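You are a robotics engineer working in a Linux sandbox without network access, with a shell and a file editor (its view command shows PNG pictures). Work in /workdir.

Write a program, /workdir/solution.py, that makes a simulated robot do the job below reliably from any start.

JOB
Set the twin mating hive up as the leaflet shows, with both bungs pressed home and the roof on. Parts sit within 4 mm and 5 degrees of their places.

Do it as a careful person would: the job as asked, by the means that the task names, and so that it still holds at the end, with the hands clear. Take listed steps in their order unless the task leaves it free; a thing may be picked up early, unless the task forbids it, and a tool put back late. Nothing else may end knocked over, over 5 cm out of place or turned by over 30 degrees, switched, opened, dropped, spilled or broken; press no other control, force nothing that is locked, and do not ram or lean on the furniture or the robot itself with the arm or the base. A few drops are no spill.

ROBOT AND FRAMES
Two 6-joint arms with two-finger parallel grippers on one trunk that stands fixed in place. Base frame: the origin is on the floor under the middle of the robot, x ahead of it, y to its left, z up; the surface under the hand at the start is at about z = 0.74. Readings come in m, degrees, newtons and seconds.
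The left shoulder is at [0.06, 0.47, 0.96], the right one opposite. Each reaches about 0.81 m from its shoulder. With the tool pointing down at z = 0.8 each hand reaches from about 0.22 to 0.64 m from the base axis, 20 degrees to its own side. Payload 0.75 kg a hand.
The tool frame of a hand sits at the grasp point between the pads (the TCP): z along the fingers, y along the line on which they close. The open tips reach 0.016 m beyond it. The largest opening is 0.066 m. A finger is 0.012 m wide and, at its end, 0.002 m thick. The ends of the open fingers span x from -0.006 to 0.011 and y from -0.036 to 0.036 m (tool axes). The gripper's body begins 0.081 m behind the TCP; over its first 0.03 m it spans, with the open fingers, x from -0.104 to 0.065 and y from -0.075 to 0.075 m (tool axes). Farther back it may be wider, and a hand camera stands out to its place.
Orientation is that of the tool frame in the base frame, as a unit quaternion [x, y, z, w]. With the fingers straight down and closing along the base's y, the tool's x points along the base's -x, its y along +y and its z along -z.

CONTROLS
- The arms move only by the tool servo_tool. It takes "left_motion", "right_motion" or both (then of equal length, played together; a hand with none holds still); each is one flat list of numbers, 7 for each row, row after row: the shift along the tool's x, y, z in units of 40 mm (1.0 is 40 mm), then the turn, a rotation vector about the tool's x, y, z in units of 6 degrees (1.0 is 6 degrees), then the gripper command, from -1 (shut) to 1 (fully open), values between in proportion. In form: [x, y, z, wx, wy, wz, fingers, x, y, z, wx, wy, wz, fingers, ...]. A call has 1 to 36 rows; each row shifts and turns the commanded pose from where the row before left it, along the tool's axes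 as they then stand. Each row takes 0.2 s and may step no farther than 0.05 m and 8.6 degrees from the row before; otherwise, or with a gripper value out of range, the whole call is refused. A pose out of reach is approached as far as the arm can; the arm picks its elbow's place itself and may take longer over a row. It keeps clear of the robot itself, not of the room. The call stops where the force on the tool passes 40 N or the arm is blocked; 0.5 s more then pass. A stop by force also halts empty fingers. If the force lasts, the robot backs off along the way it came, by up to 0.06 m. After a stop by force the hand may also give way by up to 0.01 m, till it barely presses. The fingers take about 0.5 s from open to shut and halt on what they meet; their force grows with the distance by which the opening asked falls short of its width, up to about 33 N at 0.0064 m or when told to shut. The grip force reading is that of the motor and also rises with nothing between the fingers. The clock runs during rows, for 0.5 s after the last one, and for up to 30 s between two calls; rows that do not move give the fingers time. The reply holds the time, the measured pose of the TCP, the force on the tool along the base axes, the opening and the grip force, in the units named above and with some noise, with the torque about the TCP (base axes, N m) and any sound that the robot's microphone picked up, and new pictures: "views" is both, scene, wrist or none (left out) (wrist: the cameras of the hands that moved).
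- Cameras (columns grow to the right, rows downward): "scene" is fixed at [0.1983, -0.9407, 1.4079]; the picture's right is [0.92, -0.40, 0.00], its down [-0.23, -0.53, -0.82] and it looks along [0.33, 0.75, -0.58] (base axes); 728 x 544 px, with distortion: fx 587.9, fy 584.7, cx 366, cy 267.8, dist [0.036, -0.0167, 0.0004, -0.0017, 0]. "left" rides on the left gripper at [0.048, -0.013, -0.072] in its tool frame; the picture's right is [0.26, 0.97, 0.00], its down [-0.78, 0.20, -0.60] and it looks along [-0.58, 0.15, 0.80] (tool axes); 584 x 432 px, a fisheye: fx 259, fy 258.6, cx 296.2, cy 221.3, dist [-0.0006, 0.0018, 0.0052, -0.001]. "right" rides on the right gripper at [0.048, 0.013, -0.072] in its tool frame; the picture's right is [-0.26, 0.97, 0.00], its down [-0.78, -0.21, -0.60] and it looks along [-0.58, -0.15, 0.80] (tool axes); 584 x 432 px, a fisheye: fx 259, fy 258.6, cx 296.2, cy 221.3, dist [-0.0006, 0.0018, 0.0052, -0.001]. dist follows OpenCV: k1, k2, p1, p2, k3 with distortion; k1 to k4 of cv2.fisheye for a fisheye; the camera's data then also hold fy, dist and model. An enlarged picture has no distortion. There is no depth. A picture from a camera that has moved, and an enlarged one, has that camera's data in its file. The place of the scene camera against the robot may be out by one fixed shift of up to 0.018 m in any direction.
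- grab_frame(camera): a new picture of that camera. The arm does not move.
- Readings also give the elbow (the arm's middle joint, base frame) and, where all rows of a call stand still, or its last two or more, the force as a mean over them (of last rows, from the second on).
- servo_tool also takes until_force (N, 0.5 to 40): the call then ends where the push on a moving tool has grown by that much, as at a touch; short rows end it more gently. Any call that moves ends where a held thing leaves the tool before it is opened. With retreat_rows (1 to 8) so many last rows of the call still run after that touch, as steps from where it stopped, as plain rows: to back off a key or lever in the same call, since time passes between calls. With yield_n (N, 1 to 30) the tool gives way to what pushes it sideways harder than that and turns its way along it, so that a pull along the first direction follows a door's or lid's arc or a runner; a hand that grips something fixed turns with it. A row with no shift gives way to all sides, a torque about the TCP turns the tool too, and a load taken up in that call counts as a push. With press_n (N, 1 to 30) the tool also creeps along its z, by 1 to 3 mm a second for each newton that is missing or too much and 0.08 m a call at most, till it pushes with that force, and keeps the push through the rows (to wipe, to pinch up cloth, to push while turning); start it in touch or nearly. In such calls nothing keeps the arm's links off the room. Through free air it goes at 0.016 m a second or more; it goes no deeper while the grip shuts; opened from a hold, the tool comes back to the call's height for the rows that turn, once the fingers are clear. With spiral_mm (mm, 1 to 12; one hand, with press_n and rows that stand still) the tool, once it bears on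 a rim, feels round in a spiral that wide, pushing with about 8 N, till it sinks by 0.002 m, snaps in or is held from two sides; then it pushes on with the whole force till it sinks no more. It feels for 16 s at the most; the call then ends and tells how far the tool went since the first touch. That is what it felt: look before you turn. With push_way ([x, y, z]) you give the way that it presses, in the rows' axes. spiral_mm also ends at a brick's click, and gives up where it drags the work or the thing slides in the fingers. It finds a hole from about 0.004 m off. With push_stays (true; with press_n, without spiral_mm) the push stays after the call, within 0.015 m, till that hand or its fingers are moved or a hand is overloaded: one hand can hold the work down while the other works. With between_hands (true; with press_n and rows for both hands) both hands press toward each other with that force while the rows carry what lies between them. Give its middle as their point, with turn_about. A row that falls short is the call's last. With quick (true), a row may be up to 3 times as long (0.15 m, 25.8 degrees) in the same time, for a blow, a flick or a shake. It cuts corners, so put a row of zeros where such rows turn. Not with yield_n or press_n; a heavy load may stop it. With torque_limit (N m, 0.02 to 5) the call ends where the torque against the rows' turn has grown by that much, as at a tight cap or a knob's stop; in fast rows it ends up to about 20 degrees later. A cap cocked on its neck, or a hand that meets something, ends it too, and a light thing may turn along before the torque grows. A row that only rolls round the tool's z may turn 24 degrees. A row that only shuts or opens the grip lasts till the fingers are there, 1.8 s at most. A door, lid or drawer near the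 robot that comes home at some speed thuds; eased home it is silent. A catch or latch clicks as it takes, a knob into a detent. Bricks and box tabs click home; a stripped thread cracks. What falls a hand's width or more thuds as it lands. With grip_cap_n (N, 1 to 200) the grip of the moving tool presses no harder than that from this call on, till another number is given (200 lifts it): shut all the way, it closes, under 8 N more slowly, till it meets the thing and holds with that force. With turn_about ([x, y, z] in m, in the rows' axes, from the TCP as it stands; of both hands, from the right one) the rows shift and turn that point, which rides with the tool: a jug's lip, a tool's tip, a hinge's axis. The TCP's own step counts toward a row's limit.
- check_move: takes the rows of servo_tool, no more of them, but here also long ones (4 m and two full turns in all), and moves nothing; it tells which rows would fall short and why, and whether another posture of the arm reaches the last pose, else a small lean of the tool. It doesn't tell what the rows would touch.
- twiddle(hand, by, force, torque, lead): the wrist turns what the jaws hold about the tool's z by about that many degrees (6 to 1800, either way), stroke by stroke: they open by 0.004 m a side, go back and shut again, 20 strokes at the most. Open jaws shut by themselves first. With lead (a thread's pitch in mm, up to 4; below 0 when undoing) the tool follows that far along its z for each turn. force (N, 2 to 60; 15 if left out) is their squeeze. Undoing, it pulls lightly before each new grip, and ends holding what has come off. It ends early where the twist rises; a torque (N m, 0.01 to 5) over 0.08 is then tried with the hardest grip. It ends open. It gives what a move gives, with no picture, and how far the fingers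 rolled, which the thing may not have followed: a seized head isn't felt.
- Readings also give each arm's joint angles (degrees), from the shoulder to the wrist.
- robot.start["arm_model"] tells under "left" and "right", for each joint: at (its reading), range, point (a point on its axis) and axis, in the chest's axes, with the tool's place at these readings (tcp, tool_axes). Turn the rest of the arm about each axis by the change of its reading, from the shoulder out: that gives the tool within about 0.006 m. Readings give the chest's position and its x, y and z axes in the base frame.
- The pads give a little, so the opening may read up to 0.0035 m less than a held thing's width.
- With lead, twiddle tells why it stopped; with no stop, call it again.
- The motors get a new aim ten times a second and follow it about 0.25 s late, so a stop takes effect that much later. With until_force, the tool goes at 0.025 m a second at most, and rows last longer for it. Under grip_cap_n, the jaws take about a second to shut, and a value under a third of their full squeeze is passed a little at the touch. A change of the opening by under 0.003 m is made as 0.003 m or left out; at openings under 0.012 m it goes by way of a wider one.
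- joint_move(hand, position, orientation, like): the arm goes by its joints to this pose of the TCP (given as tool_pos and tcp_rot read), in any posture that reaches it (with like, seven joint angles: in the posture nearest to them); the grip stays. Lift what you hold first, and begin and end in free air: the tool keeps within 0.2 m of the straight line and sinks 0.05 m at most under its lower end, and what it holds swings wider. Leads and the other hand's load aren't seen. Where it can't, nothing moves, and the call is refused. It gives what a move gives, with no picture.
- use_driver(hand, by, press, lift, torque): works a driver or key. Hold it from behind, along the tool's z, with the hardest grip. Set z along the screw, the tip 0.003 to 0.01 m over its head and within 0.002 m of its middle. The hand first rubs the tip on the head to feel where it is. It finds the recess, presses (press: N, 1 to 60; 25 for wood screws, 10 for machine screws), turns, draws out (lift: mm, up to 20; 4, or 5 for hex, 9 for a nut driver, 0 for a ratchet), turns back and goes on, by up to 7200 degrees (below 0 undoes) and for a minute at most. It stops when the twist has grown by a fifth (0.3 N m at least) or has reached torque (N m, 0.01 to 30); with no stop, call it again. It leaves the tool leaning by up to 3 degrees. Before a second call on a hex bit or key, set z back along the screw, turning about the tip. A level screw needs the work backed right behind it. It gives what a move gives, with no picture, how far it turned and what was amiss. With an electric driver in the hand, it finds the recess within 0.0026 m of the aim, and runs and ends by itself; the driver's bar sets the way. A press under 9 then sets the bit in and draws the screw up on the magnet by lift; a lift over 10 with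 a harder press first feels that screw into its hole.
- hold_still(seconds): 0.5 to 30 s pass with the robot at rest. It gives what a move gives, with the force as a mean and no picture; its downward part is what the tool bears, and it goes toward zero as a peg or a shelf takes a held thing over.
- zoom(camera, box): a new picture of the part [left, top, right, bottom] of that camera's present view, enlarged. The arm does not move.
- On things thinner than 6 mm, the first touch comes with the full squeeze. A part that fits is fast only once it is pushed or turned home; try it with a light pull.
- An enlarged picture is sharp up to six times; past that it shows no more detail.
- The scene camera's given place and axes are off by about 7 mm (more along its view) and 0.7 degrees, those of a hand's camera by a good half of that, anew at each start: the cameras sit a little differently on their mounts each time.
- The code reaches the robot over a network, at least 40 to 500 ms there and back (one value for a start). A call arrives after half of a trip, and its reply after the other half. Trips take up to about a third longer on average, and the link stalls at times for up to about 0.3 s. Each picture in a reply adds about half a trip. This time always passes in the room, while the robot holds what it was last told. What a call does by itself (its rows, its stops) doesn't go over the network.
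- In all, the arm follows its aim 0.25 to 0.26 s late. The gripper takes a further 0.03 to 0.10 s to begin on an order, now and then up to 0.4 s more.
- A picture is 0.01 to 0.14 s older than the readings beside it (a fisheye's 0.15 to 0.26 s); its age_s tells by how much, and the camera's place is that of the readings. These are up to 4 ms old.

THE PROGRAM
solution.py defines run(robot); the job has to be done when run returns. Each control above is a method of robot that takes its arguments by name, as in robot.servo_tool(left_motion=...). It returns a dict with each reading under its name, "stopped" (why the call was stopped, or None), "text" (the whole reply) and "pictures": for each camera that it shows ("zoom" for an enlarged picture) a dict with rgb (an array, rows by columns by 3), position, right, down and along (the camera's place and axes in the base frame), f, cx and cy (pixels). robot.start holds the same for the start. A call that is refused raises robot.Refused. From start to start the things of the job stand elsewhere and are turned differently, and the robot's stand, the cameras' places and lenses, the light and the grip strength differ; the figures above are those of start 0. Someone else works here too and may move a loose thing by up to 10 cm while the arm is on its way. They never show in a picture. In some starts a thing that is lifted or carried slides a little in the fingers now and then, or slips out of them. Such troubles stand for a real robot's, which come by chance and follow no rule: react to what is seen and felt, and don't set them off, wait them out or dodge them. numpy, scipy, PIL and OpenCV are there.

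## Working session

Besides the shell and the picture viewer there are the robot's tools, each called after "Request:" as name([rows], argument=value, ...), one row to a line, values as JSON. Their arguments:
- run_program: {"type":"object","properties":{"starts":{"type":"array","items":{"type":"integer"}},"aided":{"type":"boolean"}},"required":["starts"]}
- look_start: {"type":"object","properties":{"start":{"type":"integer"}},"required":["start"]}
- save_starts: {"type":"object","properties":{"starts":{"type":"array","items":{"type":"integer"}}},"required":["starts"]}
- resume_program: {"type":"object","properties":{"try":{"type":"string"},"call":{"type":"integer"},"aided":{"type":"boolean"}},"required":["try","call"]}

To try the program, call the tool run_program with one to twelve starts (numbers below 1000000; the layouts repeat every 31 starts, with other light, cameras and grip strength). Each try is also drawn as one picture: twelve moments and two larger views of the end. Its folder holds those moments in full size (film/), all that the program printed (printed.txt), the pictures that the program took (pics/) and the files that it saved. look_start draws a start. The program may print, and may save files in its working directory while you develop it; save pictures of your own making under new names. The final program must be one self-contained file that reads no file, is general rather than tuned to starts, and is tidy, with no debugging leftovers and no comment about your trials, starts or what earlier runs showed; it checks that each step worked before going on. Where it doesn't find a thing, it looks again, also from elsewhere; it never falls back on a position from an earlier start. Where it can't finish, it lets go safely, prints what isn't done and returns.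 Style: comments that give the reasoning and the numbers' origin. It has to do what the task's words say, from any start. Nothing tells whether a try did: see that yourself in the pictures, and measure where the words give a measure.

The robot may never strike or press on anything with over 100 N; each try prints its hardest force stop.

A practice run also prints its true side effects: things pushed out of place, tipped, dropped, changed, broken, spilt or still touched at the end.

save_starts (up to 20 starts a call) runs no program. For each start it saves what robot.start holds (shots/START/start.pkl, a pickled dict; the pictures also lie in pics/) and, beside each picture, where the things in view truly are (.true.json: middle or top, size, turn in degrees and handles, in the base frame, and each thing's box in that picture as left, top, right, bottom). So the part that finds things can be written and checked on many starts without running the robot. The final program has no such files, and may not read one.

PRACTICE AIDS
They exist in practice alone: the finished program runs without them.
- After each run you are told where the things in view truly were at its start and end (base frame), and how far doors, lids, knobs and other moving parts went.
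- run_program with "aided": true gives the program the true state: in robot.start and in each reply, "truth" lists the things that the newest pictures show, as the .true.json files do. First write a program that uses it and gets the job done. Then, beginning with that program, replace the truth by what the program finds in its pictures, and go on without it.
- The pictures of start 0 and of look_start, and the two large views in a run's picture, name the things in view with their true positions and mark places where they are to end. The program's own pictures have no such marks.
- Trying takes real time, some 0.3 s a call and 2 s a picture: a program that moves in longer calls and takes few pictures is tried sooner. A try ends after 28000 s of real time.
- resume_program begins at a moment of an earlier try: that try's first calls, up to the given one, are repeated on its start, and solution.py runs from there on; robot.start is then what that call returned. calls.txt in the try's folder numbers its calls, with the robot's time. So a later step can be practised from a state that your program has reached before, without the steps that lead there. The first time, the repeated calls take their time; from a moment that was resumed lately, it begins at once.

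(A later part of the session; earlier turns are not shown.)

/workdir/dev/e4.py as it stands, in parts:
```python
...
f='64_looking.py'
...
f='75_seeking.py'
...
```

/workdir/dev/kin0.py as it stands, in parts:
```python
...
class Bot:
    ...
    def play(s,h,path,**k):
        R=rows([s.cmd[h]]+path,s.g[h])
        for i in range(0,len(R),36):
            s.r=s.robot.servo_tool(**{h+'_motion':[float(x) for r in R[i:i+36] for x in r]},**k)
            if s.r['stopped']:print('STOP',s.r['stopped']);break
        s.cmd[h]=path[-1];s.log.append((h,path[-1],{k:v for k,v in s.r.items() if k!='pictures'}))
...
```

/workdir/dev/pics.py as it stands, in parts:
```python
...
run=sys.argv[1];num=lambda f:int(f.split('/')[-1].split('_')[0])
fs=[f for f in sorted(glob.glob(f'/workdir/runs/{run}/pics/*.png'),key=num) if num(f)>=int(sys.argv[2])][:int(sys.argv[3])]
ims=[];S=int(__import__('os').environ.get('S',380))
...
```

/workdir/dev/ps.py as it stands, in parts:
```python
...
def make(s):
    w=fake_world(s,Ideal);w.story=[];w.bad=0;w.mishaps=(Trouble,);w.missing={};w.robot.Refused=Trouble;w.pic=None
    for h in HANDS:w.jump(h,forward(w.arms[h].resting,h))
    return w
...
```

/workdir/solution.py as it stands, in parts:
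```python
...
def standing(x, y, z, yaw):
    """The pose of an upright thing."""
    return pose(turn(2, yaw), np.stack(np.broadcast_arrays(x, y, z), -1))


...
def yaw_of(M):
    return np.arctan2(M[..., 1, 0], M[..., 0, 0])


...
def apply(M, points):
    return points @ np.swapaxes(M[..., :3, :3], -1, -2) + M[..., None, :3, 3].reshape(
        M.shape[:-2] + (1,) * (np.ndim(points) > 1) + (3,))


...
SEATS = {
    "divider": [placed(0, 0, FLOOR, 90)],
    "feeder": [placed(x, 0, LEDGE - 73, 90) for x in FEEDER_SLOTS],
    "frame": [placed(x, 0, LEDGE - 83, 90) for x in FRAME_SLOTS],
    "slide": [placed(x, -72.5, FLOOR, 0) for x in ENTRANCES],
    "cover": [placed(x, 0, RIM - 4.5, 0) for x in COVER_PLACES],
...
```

View /workdir/v/a.png

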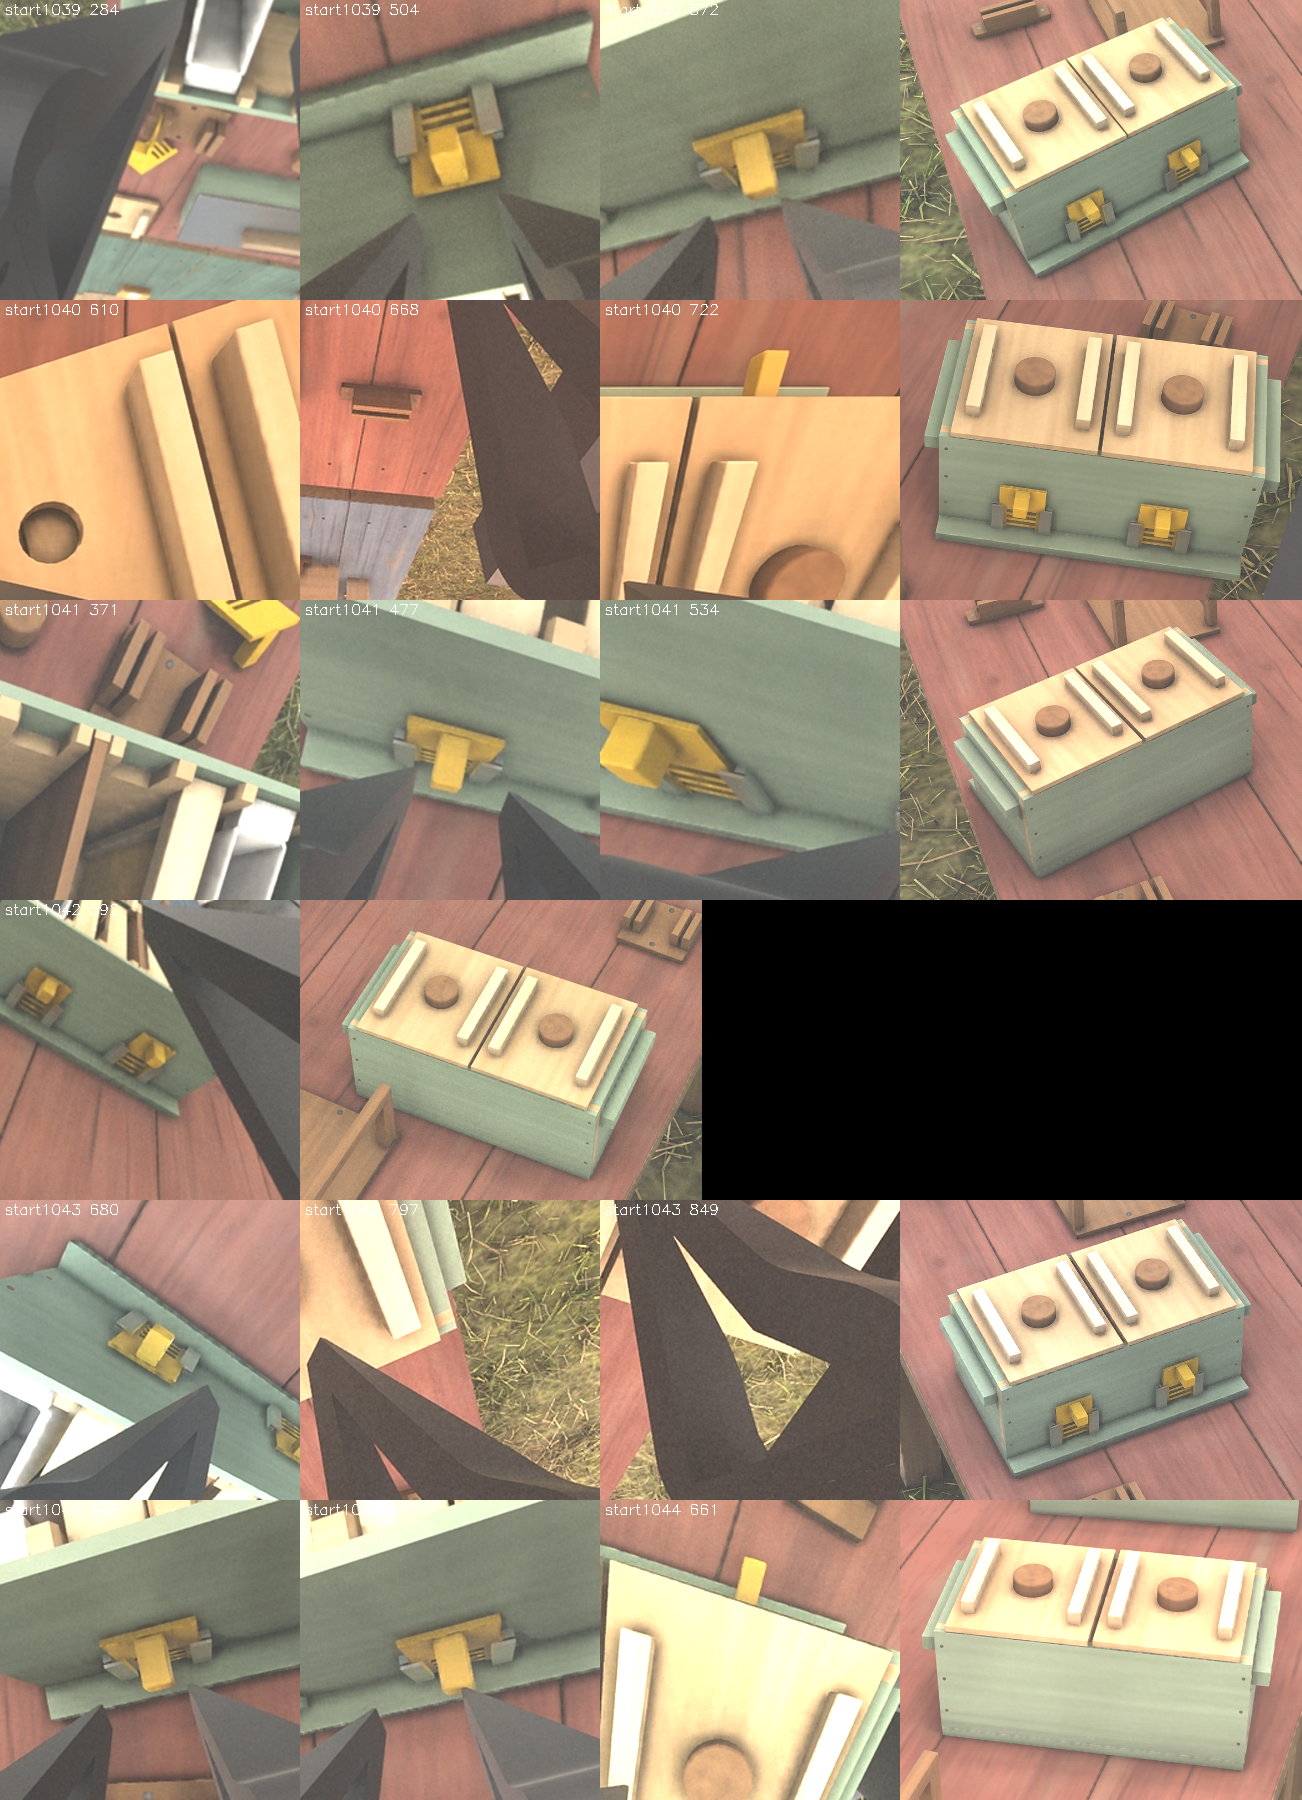

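```bash
cd /workdir && grep -n "hold_still" solution.py | cut -c1-100; python - <<'E'
import numpy as np,solution as S
# end poses as reported: (x, y, z, yaw)
R={
1035:dict(hive=[(.507,-.048,.797,-90)],divider=[(.517,-.049,.802,0)],frame=[(.515,-.108,.804,180),(.516,-.073,.804,180),(.516,-.024,.804,0),(.516,.011,.804,0)],feeder=[(.518,.047,.809,180),(.516,-.144,.809,179)],slide=[(.432,-.108,.777,-90),(.433,.012,.777,-90)],cover=[(.517,-.111,.862,-90),(.517,.014,.862,90)],roof=[(.517,-.048,.875,90)]),
1036:dict(hive=[(.421,.002,.797,-157)],divider=[(.425,-.008,.802,113)],frame=[(.403,-.016,.804,-67),(.447,.004,.804,-67),(.371,-.03,.804,-67),(.48,.016,.804,-67)],feeder=[(.513,.031,.809,113),(.338,-.045,.809,113)],slide=[(.337,.047,.777,-157),(.447,.095,.777,-157)],cover=[(.484,.017,.862,-157),(.369,-.031,.862,23)],roof=[(.426,-.006,.875,23)]),
1037:dict(hive=[(.397,.047,.797,-2)],divider=[(.397,.057,.802,88)],frame=[(.337,.06,.804,88),(.42,.057,.804,88),(.373,.058,.804,88),(.456,.054,.804,-92)],feeder=[(.302,.06,.809,88),(.493,.053,.809,88)],slide=[(.334,-.025,.777,-2),(.454,-.03,.777,-2)],cover=[(.336,.058,.862,178),(.459,.054,.862,-2)],roof=[(.397,.057,.875,-2)]),
1038:dict(hive=[(.433,-.01,.797,-123)],divider=[(.442,-.016,.802,147)],frame=[(.455,.005,.804,-33),(.428,-.036,.804,-34),(.474,.034,.804,-34),(.409,-.065,.804,-33)],feeder=[(.495,.065,.809,147),(.389,-.095,.809,-33)],slide=[(.404,.081,.777,-123),(.338,-.019,.777,-123)],cover=[(.407,-.067,.862,-123),(.474,.036,.862,57)],roof=[(.442,-.015,.875,-123)]),
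1039:dict(hive=[(.444,-.015,.797,9)],divider=[(.442,-.006,.802,99)],frame=[(.418,-.008,.804,-80),(.467,-.002,.804,-80),(.501,.005,.804,-81),(.384,-.015,.804,-80)],feeder=[(.537,.01,.809,-80),(.347,-.02,.809,-80)],slide=[(.397,-.099,.777,9),(.516,-.079,.777,9)],cover=[(.382,-.016,.862,-170),(.504,.005,.862,-171)],roof=[(.442,-.006,.875,9)]),
1040:dict(hive=[(.349,.02,.797,-167)],divider=[(.352,.01,.802,103)],frame=[(.295,-.002,.804,-77),(.329,.004,.804,-76),(.375,.016,.804,-77),(.409,.024,.804,-77)],feeder=[(.259,-.012,.809,-77),(.445,.033,.809,103)],slide=[(.391,.106,.777,-167),(.274,.079,.777,-167)],cover=[(.413,.025,.862,-167),(.291,-.003,.862,13)],roof=[(.353,.01,.875,-167)]),
1041:dict(hive=[(.429,.042,.797,-169)],divider=[(.431,.032,.802,101)],frame=[(.455,.037,.804,-79),(.407,.029,.804,-79),(.489,.043,.804,-79),(.373,.02,.804,-78)],feeder=[(.524,.052,.809,-79),(.337,.013,.809,-79)],slide=[(.356,.104,.777,-169)],cover=[(.493,.044,.862,12),(.37,.019,.862,-169)],roof=[(.431,.032,.875,-169)]),
1042:dict(hive=[(.45,-.076,.797,3)],divider=[(.45,-.067,.802,-87)],frame=[(.426,-.067,.804,-87),(.39,-.069,.804,-87),(.508,-.063,.804,-87),(.474,-.065,.804,-87)],feeder=[(.545,-.062,.809,-87),(.353,-.071,.809,-87)],slide=[(.394,-.154,.777,3),(.514,-.148,.777,3)],cover=[(.387,-.07,.862,3),(.513,-.062,.862,-177)],roof=[(.449,-.066,.875,3)]),
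1043:dict(hive=[(.451,.024,.797,2)],divider=[(.451,.033,.802,92)],frame=[(.427,.033,.804,92),(.474,.034,.804,-88),(.51,.035,.804,-89),(.392,.032,.804,-88)],feeder=[(.355,.032,.809,-88),(.547,.037,.809,-88)],slide=[(.514,-.049,.777,2),(.394,-.052,.777,2)],cover=[(.514,.035,.862,2),(.388,.032,.862,2)],roof=[(.451,.033,.875,1)]),
1044:dict(hive=[(.446,.023,.797,8)],divider=[(.444,.033,.802,98)],frame=[(.468,.036,.804,-82),(.42,.029,.804,-82),(.502,.041,.804,-82),(.386,.025,.804,-82)],feeder=[(.348,.02,.809,-82),(.539,.046,.809,98)],slide=[(.397,-.059,.777,8)],cover=[(.507,.042,.862,8),(.382,.024,.862,-172)],roof=[(.444,.034,.875,8)])}
import sys;sys.path.insert(0,'dev')
from ps import make
shapes=make(0).shapes
for s,r in R.items():
    x,y,z,a=r.pop('hive')[0];H=S.standing(0,0,S.TABLE_Z,np.radians(a));H[:2,3]=np.array([x,y])-(H[:3,:3]@shapes['hive'].centre)[:2]
    worst=(0,'');ang=0
    for k,ps in r.items():
        for p in ps:
            d,M=min(((np.linalg.norm(S.apply(H@m,shapes[k].centre)-p[:3]),H@m) for m in S.SEATS[k]),key=lambda t:t[0])
            worst=max(worst,(round(d*1e3,1),k));ang=max(ang,abs((np.degrees(S.yaw_of(M))-p[3]+90)%180-90))
    print(s,float(worst[0]),worst[1],round(ang,1))
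E
for r in runs/043_start1039 runs/043_start1040 runs/043_start1043; do echo $r; grep hold_still $r/calls.txt | tr '\n' ';'; echo; done
```

```text
3042:        self.note(self.robot.hold_still(seconds=0.6))
1035 2.2 frame 1.0
1036 1.8 frame 0
1037 1.7 frame 0
1038 1.7 cover 1.0
1039 1.7 cover 1.0
1040 1.8 roof 1.0
1041 1.7 feeder 1.0
1042 1.4 cover 0
1043 1.5 cover 1.0
1044 2.1 feeder 0
runs/043_start1039
103 280.9 s hold_still;166 415.7 s hold_still;
runs/043_start1040
174 387.9 s hold_still;490 1038.9 s hold_still;592 1228.0 s hold_still;
runs/043_start1043
90 270.0 s hold_still;245 648.0 s hold_still;
```

```bash
cd /workdir && for r in runs/041_start103[5-8] runs/043_start1039 runs/043_start1040 runs/043_start1043; do echo $r $(ls $r/pics 2>/dev/null | wc -l); grep -B4 -A5 hold_still $r/calls.txt | tr '\n' ';' | sed 's/ s / /g; s/servo_tool/S/g; s/--;/\n/g'; echo; done; python - <<'E'
import cv2,numpy as np,glob,json
rows=[];S=300
for run in ('043_start1039','043_start1040','043_start1043'):
    calls=[l.split() for l in open(f'runs/{run}/calls.txt')];z=[int(c[0]) for c in calls if c[-1]=='zoom']
    fs=sorted(glob.glob(f'runs/{run}/pics/*.png'),key=lambda f:int(f.split('/')[-1].split('_')[0]))[-len(z):]
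    for c in calls:
        if c[-1]=='hold_still':
            i=np.searchsorted(z,int(c[0]));ims=[]
            for k in range(i-2,i+3):
                im=cv2.imread(fs[k]);im=cv2.resize(im,(S,S*im.shape[0]//im.shape[1]));im=np.pad(im,((0,max(0,S-im.shape[0])),(0,0),(0,0)))[:S]
                cv2.putText(im,f'{run[-4:]} #{z[k]}',(5,18),0,.6,(255,255,255),2);ims.append(im)
            rows.append(np.hstack(ims))
cv2.imwrite('v/a.png',np.vstack(rows[:4]));cv2.imwrite('v/b.png',np.vstack(rows[4:]))
E
```

```text
runs/041_start1035 0
138 289.0 zoom;139 291.9 S;140 293.4 S;141 295.5 S;142 296.8 hold_still;143 298.3 S;144 301.0 S;145 303.1 S;146 308.5 S;147 308.7 zoom;
182 395.9 zoom;183 397.7 S;184 400.6 S;185 402.4 S;186 403.6 hold_still;187 405.1 S;188 407.6 S;189 409.7 S;190 417.8 S;191 421.9 S;
runs/041_start1036 0
115 283.3 zoom;116 285.8 S;117 288.1 S;118 288.4 zoom;119 290.0 hold_still;120 291.6 S;121 293.4 S;122 301.8 S;123 303.9 S;124 304.2 zoom;
runs/041_start1037 0

runs/041_start1038 0
106 290.3 S;107 292.6 S;108 292.8 zoom;109 295.4 S;110 296.7 hold_still;111 298.1 S;112 300.6 S;113 302.7 S;114 304.3 S;115 312.2 S;
runs/043_start1039 550
99 276.9 S;100 277.0 zoom;101 279.2 S;102 279.3 zoom;103 280.9 hold_still;104 282.2 S;105 284.6 S;106 286.5 S;107 294.2 S;108 294.3 zoom;
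162 412.7 S;163 412.7 zoom;164 414.4 S;165 414.4 zoom;166 415.7 hold_still;167 417.5 S;168 419.9 S;169 421.8 S;170 429.7 S;171 433.2 S;
runs/043_start1040 538
170 375.7 S;171 383.8 S;172 386.3 S;173 386.4 zoom;174 387.9 hold_still;175 389.4 S;176 391.9 S;177 393.9 S;178 401.9 S;179 404.6 S;
486 1027.1 zoom;487 1028.6 S;488 1036.7 S;489 1036.8 zoom;490 1038.9 hold_still;491 1040.4 S;492 1042.9 S;493 1045.0 S;494 1053.0 S;495 1053.2 zoom;
588 1221.9 zoom;589 1222.3 zoom;590 1224.1 S;591 1226.8 S;592 1228.0 hold_still;593 1229.5 S;594 1229.6 zoom;595 1230.0 zoom;596 1240.1 S;597 1241.0 S;
runs/043_start1043 604
86 261.3 zoom;87 264.4 S;88 266.2 S;89 268.6 S;90 270.0 hold_still;91 271.7 S;92 274.6 S;93 276.9 S;94 284.5 S;95 284.9 zoom;
241 642.9 S;242 645.2 S;243 645.6 zoom;244 646.3 zoom;245 648.0 hold_still;246 648.3 zoom;247 650.9 S;248 652.8 S;249 656.7 S;250 657.1 zoom;
```

View /workdir/v/a.png

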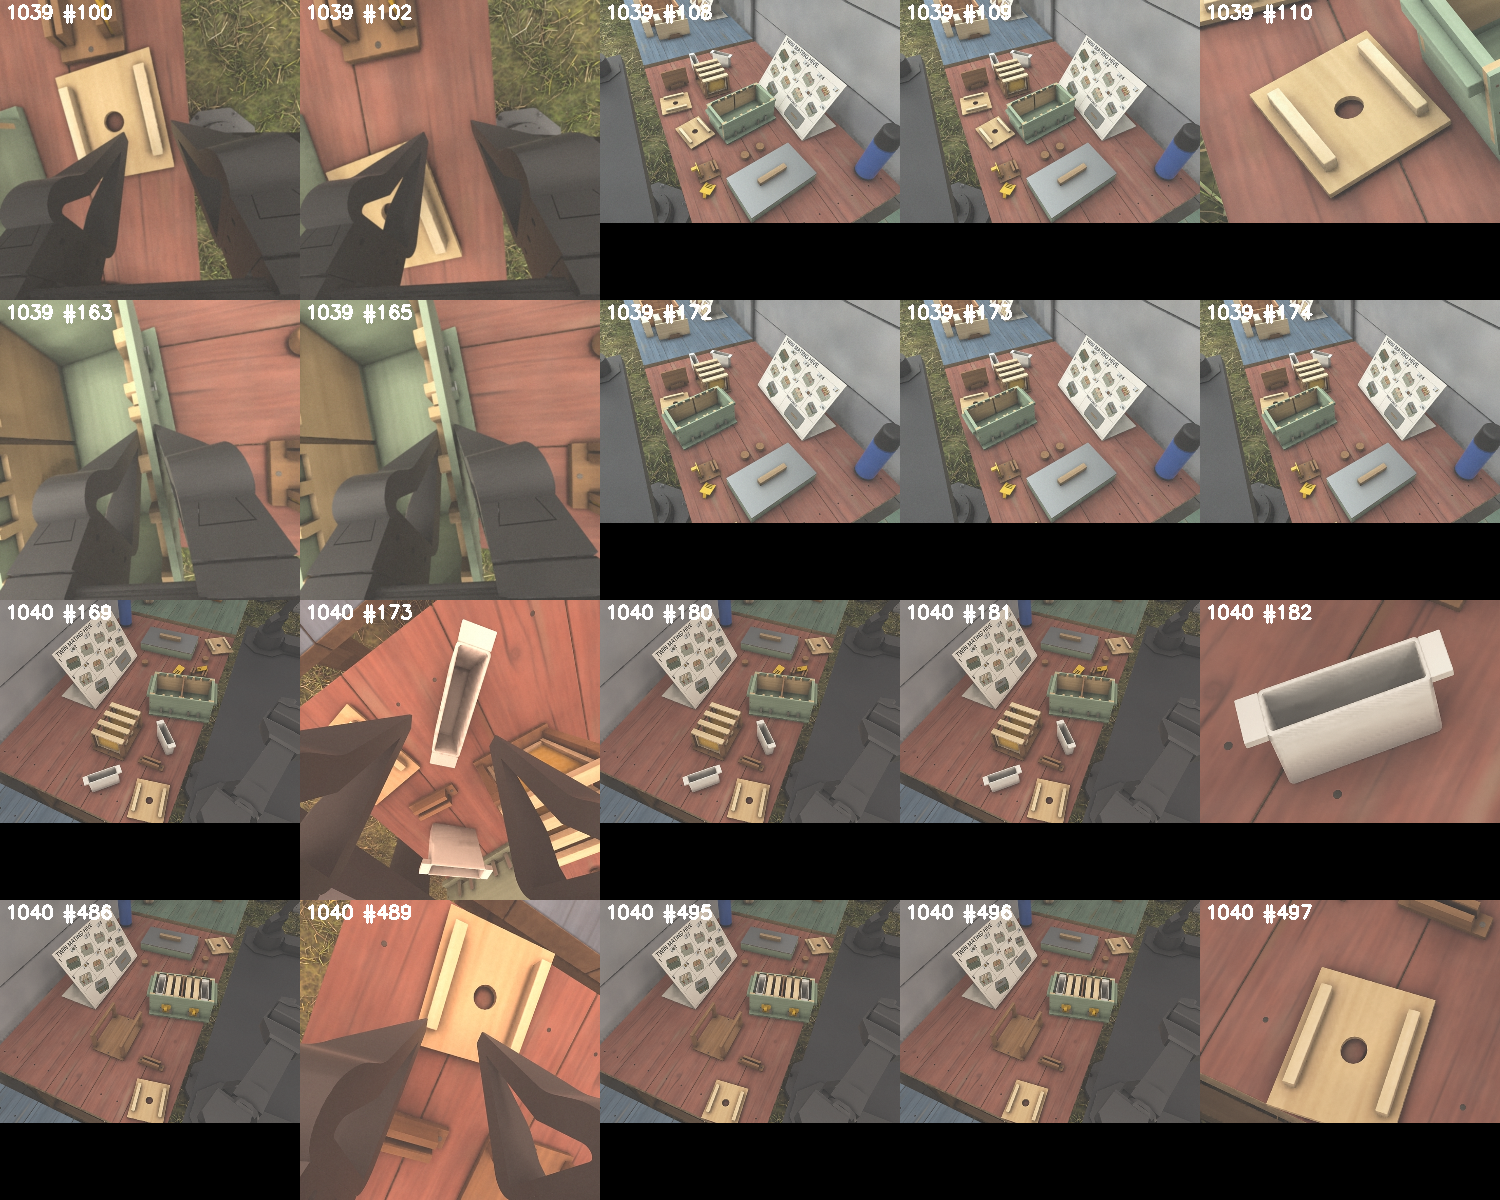

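View /workdir/v/b.png

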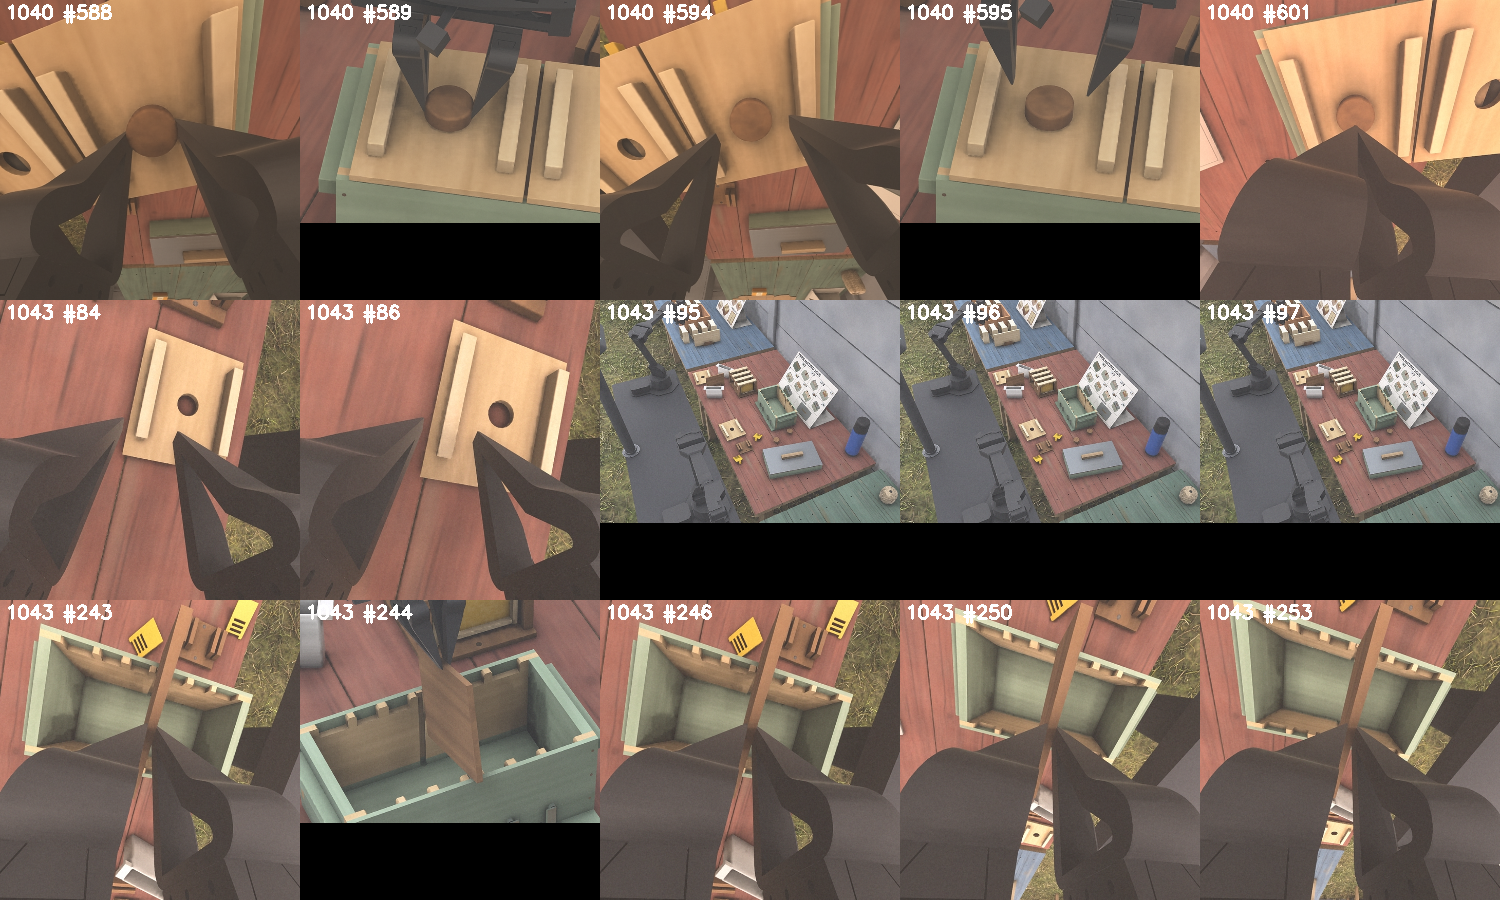

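```bash
cd /workdir && cmp solution.py bak/final_043.py && cat > solution.py <<'E'
def run(robot):
    s=robot.start
    print('STOPPED',s.get('stopped'),'| widths',s['left_grip_width'],s['right_grip_width'],'| heard',s.get('heard'))
E
```

```text
(no output)
```

Request:
resume_program(try="043_start1043", call=89)

```text
start 1043: the program ran to its end; ended at 269 s after 0 calls; force stops 0; side effects: none; picture: runs/044_start1043/film.png
truly, at the start (base frame, m): twin mating hive middle [0.613, 0.045, 0.797], turned -93.0 degrees; divider middle [0.405, 0.402, 0.8], turned 0.0 degrees; mini frame middle [0.58, 0.407, 0.799], turned 0.0 degrees; mini frame middle [0.58, 0.359, 0.799], turned 0.0 degrees; mini frame middle [0.58, 0.311, 0.799], turned 0.0 degrees; mini frame middle [0.58, 0.263, 0.799], turned 0.0 degrees; mini feeder middle [0.511, 0.499, 0.78], turned -53.0 degrees; queen guard slide middle [0.314, -0.224, 0.744], turned 3.0 degrees; inner cover middle [0.383, 0.174, 0.752], turned -13.0 degrees; mini feeder middle [0.367, 0.322, 0.78], turned -24.0 degrees; queen guard slide middle [0.481, -0.122, 0.744], turned -48.0 degrees; inner cover middle [0.363, -0.005, 0.752], turned 1.0 degrees; mating hive roof middle [0.581, -0.351, 0.775], turned -12.0 degrees; cork bung middle [0.675, -0.162, 0.749], turned 92.0 degrees; cork bung middle [0.571, -0.19, 0.749], turned -93.0 degrees
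truly, at the end (base frame, m): twin mating hive middle [0.666, 0.018, 0.797], turned -93.0 degrees; divider middle [0.405, 0.402, 0.8], turned 0.0 degrees; mini frame middle [0.58, 0.407, 0.799], turned 0.0 degrees; mini frame middle [0.58, 0.359, 0.799], turned 0.0 degrees; mini frame middle [0.58, 0.311, 0.799], turned 0.0 degrees; mini frame middle [0.58, 0.263, 0.799], turned 0.0 degrees; mini feeder middle [0.511, 0.499, 0.78], turned -53.0 degrees; queen guard slide middle [0.314, -0.224, 0.744], turned 3.0 degrees; inner cover middle [0.354, 0.542, 0.752], turned 175.0 degrees; mini feeder middle [0.367, 0.322, 0.78], turned -24.0 degrees; queen guard slide middle [0.481, -0.122, 0.744], turned -48.0 degrees; inner cover middle [0.365, -0.005, 0.752], turned 2.0 degrees; mating hive roof middle [0.581, -0.351, 0.775], turned -12.0 degrees; cork bung middle [0.675, -0.162, 0.749], turned 92.0 degrees; cork bung middle [0.571, -0.19, 0.749], turned -93.0 degrees
STOPPED stopped in row 7 (left hand): the held thing left the tool; the commanded pose is now the measured one | widths 0.0 0.0661 | heard None
```

Request:
resume_program(try="041_start1038", call=109)

```text
start 1038: the program ran to its end; ended at 295 s after 0 calls; force stops 0; side effects: mh body is still touched; picture: runs/045_start1038/film.png
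truly, at the start (base frame, m): twin mating hive middle [0.63, -0.05, 0.797], turned 97.0 degrees; divider middle [0.405, 0.302, 0.8], turned 0.0 degrees; mini frame middle [0.58, 0.307, 0.799], turned 0.0 degrees; mini frame middle [0.58, 0.259, 0.799], turned 0.0 degrees; mini frame middle [0.58, 0.211, 0.799], turned 0.0 degrees; mini frame middle [0.58, 0.163, 0.799], turned 0.0 degrees; mini feeder middle [0.608, 0.452, 0.78], turned -103.0 degrees; queen guard slide middle [0.313, -0.271, 0.744], turned -168.0 degrees; inner cover middle [0.402, 0.042, 0.752], turned -29.0 degrees; mini feeder middle [0.543, 0.448, 0.78], turned -89.0 degrees; queen guard slide middle [0.43, -0.24, 0.757], turned 50.0 degrees; inner cover middle [0.398, -0.128, 0.752], turned 91.0 degrees; mating hive roof middle [0.593, -0.44, 0.775], turned 161.0 degrees; cork bung middle [0.526, -0.245, 0.749], turned -100.0 degrees; cork bung middle [0.599, -0.274, 0.749], turned -28.0 degrees
truly, at the end (base frame, m): twin mating hive middle [0.538, -0.035, 0.797], turned 158.0 degrees; divider middle [0.405, 0.302, 0.8], turned 0.0 degrees; mini frame middle [0.58, 0.307, 0.799], turned 0.0 degrees; mini frame middle [0.58, 0.259, 0.799], turned 0.0 degrees; mini frame middle [0.58, 0.211, 0.799], turned 0.0 degrees; mini frame middle [0.58, 0.163, 0.799], turned 0.0 degrees; mini feeder middle [0.608, 0.452, 0.78], turned -103.0 degrees; queen guard slide middle [0.313, -0.271, 0.744], turned -168.0 degrees; inner cover middle [0.345, 0.183, 0.752], turned -180.0 degrees; mini feeder middle [0.543, 0.448, 0.78], turned -89.0 degrees; queen guard slide middle [0.43, -0.24, 0.757], turned 50.0 degrees; inner cover middle [0.328, -0.426, 0.752], turned 180.0 degrees; mating hive roof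 middle [0.593, -0.44, 0.775], turned 161.0 degrees; cork bung middle [0.526, -0.245, 0.749], turned -100.0 degrees; cork bung middle [0.599, -0.274, 0.749], turned -28.0 degrees; leaflet middle [0.89, -0.136, 0.873], turned -89.0 degrees
STOPPED None | widths 0.0122 0.0281 | heard None
```

Request:
resume_program(try="041_start1035", call=141)

```text
start 1035: the program ran to its end; ended at 296 s after 0 calls; force stops 0; side effects: none; picture: runs/046_start1035/film.png
truly, at the start (base frame, m): twin mating hive middle [0.507, -0.05, 0.797], turned -91.0 degrees; divider middle [0.355, 0.302, 0.8], turned 0.0 degrees; mini frame middle [0.53, 0.307, 0.799], turned 0.0 degrees; mini frame middle [0.53, 0.259, 0.799], turned 0.0 degrees; mini frame middle [0.53, 0.211, 0.799], turned 0.0 degrees; mini frame middle [0.53, 0.163, 0.799], turned 0.0 degrees; mini feeder middle [0.337, 0.175, 0.78], turned -173.0 degrees; queen guard slide middle [0.289, -0.255, 0.775], turned -90.0 degrees; inner cover middle [0.307, 0.05, 0.752], turned 6.0 degrees; mini feeder middle [0.321, 0.36, 0.78], turned -163.0 degrees; queen guard slide middle [0.42, -0.243, 0.744], turned 58.0 degrees; inner cover middle [0.328, -0.127, 0.752], turned 4.0 degrees; mating hive roof middle [0.43, -0.473, 0.775], turned 121.0 degrees; cork bung middle [0.536, -0.249, 0.749], turned -146.0 degrees; cork bung middle [0.61, -0.25, 0.749], turned -47.0 degrees
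truly, at the end (base frame, m): twin mating hive middle [0.506, -0.048, 0.797], turned -90.0 degrees; divider middle [0.516, -0.048, 0.802], turned 0.0 degrees; mini frame middle [0.53, 0.307, 0.799], turned 0.0 degrees; mini frame middle [0.53, 0.259, 0.799], turned 0.0 degrees; mini frame middle [0.53, 0.211, 0.799], turned 0.0 degrees; mini frame middle [0.53, 0.163, 0.799], turned 0.0 degrees; mini feeder middle [0.517, 0.047, 0.809], turned 180.0 degrees; queen guard slide middle [0.289, -0.255, 0.775], turned -90.0 degrees; inner cover middle [0.307, 0.05, 0.752], turned 6.0 degrees; mini feeder middle [0.324, 0.36, 0.78], turned -167.0 degrees; queen guard slide middle [0.42, -0.243, 0.744], turned 58.0 degrees; inner cover middle [0.328, -0.127, 0.752], turned 4.0 degrees; mating hive roof middle [0.43, -0.473, 0.775], turned 121.0 degrees; cork bung middle [0.536, -0.249, 0.749], turned -146.0 degrees; cork bung middle [0.61, -0.25, 0.749], turned -47.0 degrees
STOPPED stopped in row 6 (left hand): the held thing left the tool; the commanded pose is now the measured one | widths 0.0 0.0659 | heard None
```

Request:
resume_program(try="041_start1035", call=185)

```text
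start 1035: the program ran to its end; ended at 402 s after 0 calls; force stops 0; side effects: mh feeder1 is still touched; picture: runs/047_start1035/film.png
truly, at the start (base frame, m): twin mating hive middle [0.507, -0.05, 0.797], turned -91.0 degrees; divider middle [0.355, 0.302, 0.8], turned 0.0 degrees; mini frame middle [0.53, 0.307, 0.799], turned 0.0 degrees; mini frame middle [0.53, 0.259, 0.799], turned 0.0 degrees; mini frame middle [0.53, 0.211, 0.799], turned 0.0 degrees; mini frame middle [0.53, 0.163, 0.799], turned 0.0 degrees; mini feeder middle [0.337, 0.175, 0.78], turned -173.0 degrees; queen guard slide middle [0.289, -0.255, 0.775], turned -90.0 degrees; inner cover middle [0.307, 0.05, 0.752], turned 6.0 degrees; mini feeder middle [0.321, 0.36, 0.78], turned -163.0 degrees; queen guard slide middle [0.42, -0.243, 0.744], turned 58.0 degrees; inner cover middle [0.328, -0.127, 0.752], turned 4.0 degrees; mating hive roof middle [0.43, -0.473, 0.775], turned 121.0 degrees; cork bung middle [0.536, -0.249, 0.749], turned -146.0 degrees; cork bung middle [0.61, -0.25, 0.749], turned -47.0 degrees
truly, at the end (base frame, m): twin mating hive middle [0.506, -0.048, 0.797], turned -90.0 degrees; divider middle [0.516, -0.048, 0.802], turned 0.0 degrees; mini frame middle [0.53, 0.307, 0.799], turned 0.0 degrees; mini frame middle [0.53, 0.259, 0.799], turned 0.0 degrees; mini frame middle [0.53, 0.211, 0.799], turned 0.0 degrees; mini frame middle [0.53, 0.163, 0.799], turned 0.0 degrees; mini feeder middle [0.517, 0.047, 0.809], turned 180.0 degrees; queen guard slide middle [0.289, -0.255, 0.775], turned -90.0 degrees; inner cover middle [0.307, 0.05, 0.752], turned 6.0 degrees; mini feeder middle [0.512, -0.143, 0.83], turned 180.0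 degrees; queen guard slide middle [0.42, -0.243, 0.744], turned 58.0 degrees; inner cover middle [0.328, -0.127, 0.752], turned 4.0 degrees; mating hive roof middle [0.43, -0.473, 0.775], turned 121.0 degrees; cork bung middle [0.536, -0.249, 0.749], turned -146.0 degrees; cork bung middle [0.61, -0.25, 0.749], turned -47.0 degrees; leaflet middle [0.789, -0.087, 0.873], turned -92.0 degrees
STOPPED None | widths 0.0479 0.031 | heard None
```

```bash
cd /workdir && cp bak/final_043.py solution.py && cmp solution.py runs/043_start1044/solution.py && echo "final file = the one that ran"; grep -n -i -E "#.*\b(trial|practice|earlier run|start [0-9]|debug|todo)|\"\"\".*\b(trial|practice|debug)" solution.py; grep -n -E "\bopen\(|pickle|imwrite|imread|np\.(load|save)|truth|print\(" solution.py | cut -c1-140
```

```text
final file = the one that ran
466:def footprint(points):
1061:    def footprint(self, name):
1062:        return footprint(apply(self.pose(name), self.nodes[name].shape.hull))
1066:        return ground_gap(self.footprint(name), self.footprint(other))
1467:            self.bench_seen |= ground_gap(footprint(BENCH_GRID[:, :, None]), self.footprint(name)) < 0.01
1788:        return self.bench_gap(footprint(apply(tools @ node.local, node.shape.centre[None])))
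2123:            self.keep_clear.append(footprint(points[points[:, 2] < points[:, 2].min() + 0.09]))
2316:        foot = footprint(hull[hull[:, 2] < hull[:, 2].min() + 3 * MM])
2318:        tipping = np.maximum(0.01 + ground_gap(foot, footprint(aims[:, :, None])).max(1), 0) / MM
2321:        outside = ground_gap(self.footprint(name), footprint(spots[:, None])) > 0
2329:        swept = np.maximum(self.footprint(name) + pulls @ COMPASS.T, self.footprint(name))
2330:        rooms = np.min([self.bench_gap(swept)] + [ground_gap(swept, self.footprint(other)) for other in others], axis=0)
2331:        brink = self.bench_gap(swept) < min(0.03, self.bench_gap(self.footprint(name)) - MM)
2361:        zones = np.array([self.footprint(other) for other in others] + [zone - 0.008 for zone in self.keep_clear])
2362:        room = ground_gap(footprint(cells[:, None])[:, None], zones).min(1)
2368:        prints = footprint(apply(spots, shape.hull))
2378:                prints = footprint(apply(stacked, shape.hull))
2860:        gaps = [ground_gap(prints, footprint(points[points[:, 2] < TABLE_Z + (RIM + 20) * MM])) for points in hands]
2870:        prints = (footprint(hull @ np.swapaxes(sites[:48, :3, :3], 1, 2))[steps[:, 2]]
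2876:        gaps = [self.bench_gap(prints)] + [ground_gap(prints, self.footprint(name)) for name in self.fixed()]
2880:        covers = np.array([too_near(ground_gap(prints, self.footprint(name))) for name in loose])
2898:        entrances = footprint(apply(sites[ends], np.array(SEATS["slide"])[:, :3, 3]))
2914:        self.keep_clear = list(footprint(apply(path, self.shapes["hive"].hull)) + BERTH)
3098:        print(f"Not done: {amiss}.  Still to be set: {', '.join(left) or 'nothing'}.")
3101:            print(f"Not sure: {name} was not heard to snap home.")
```

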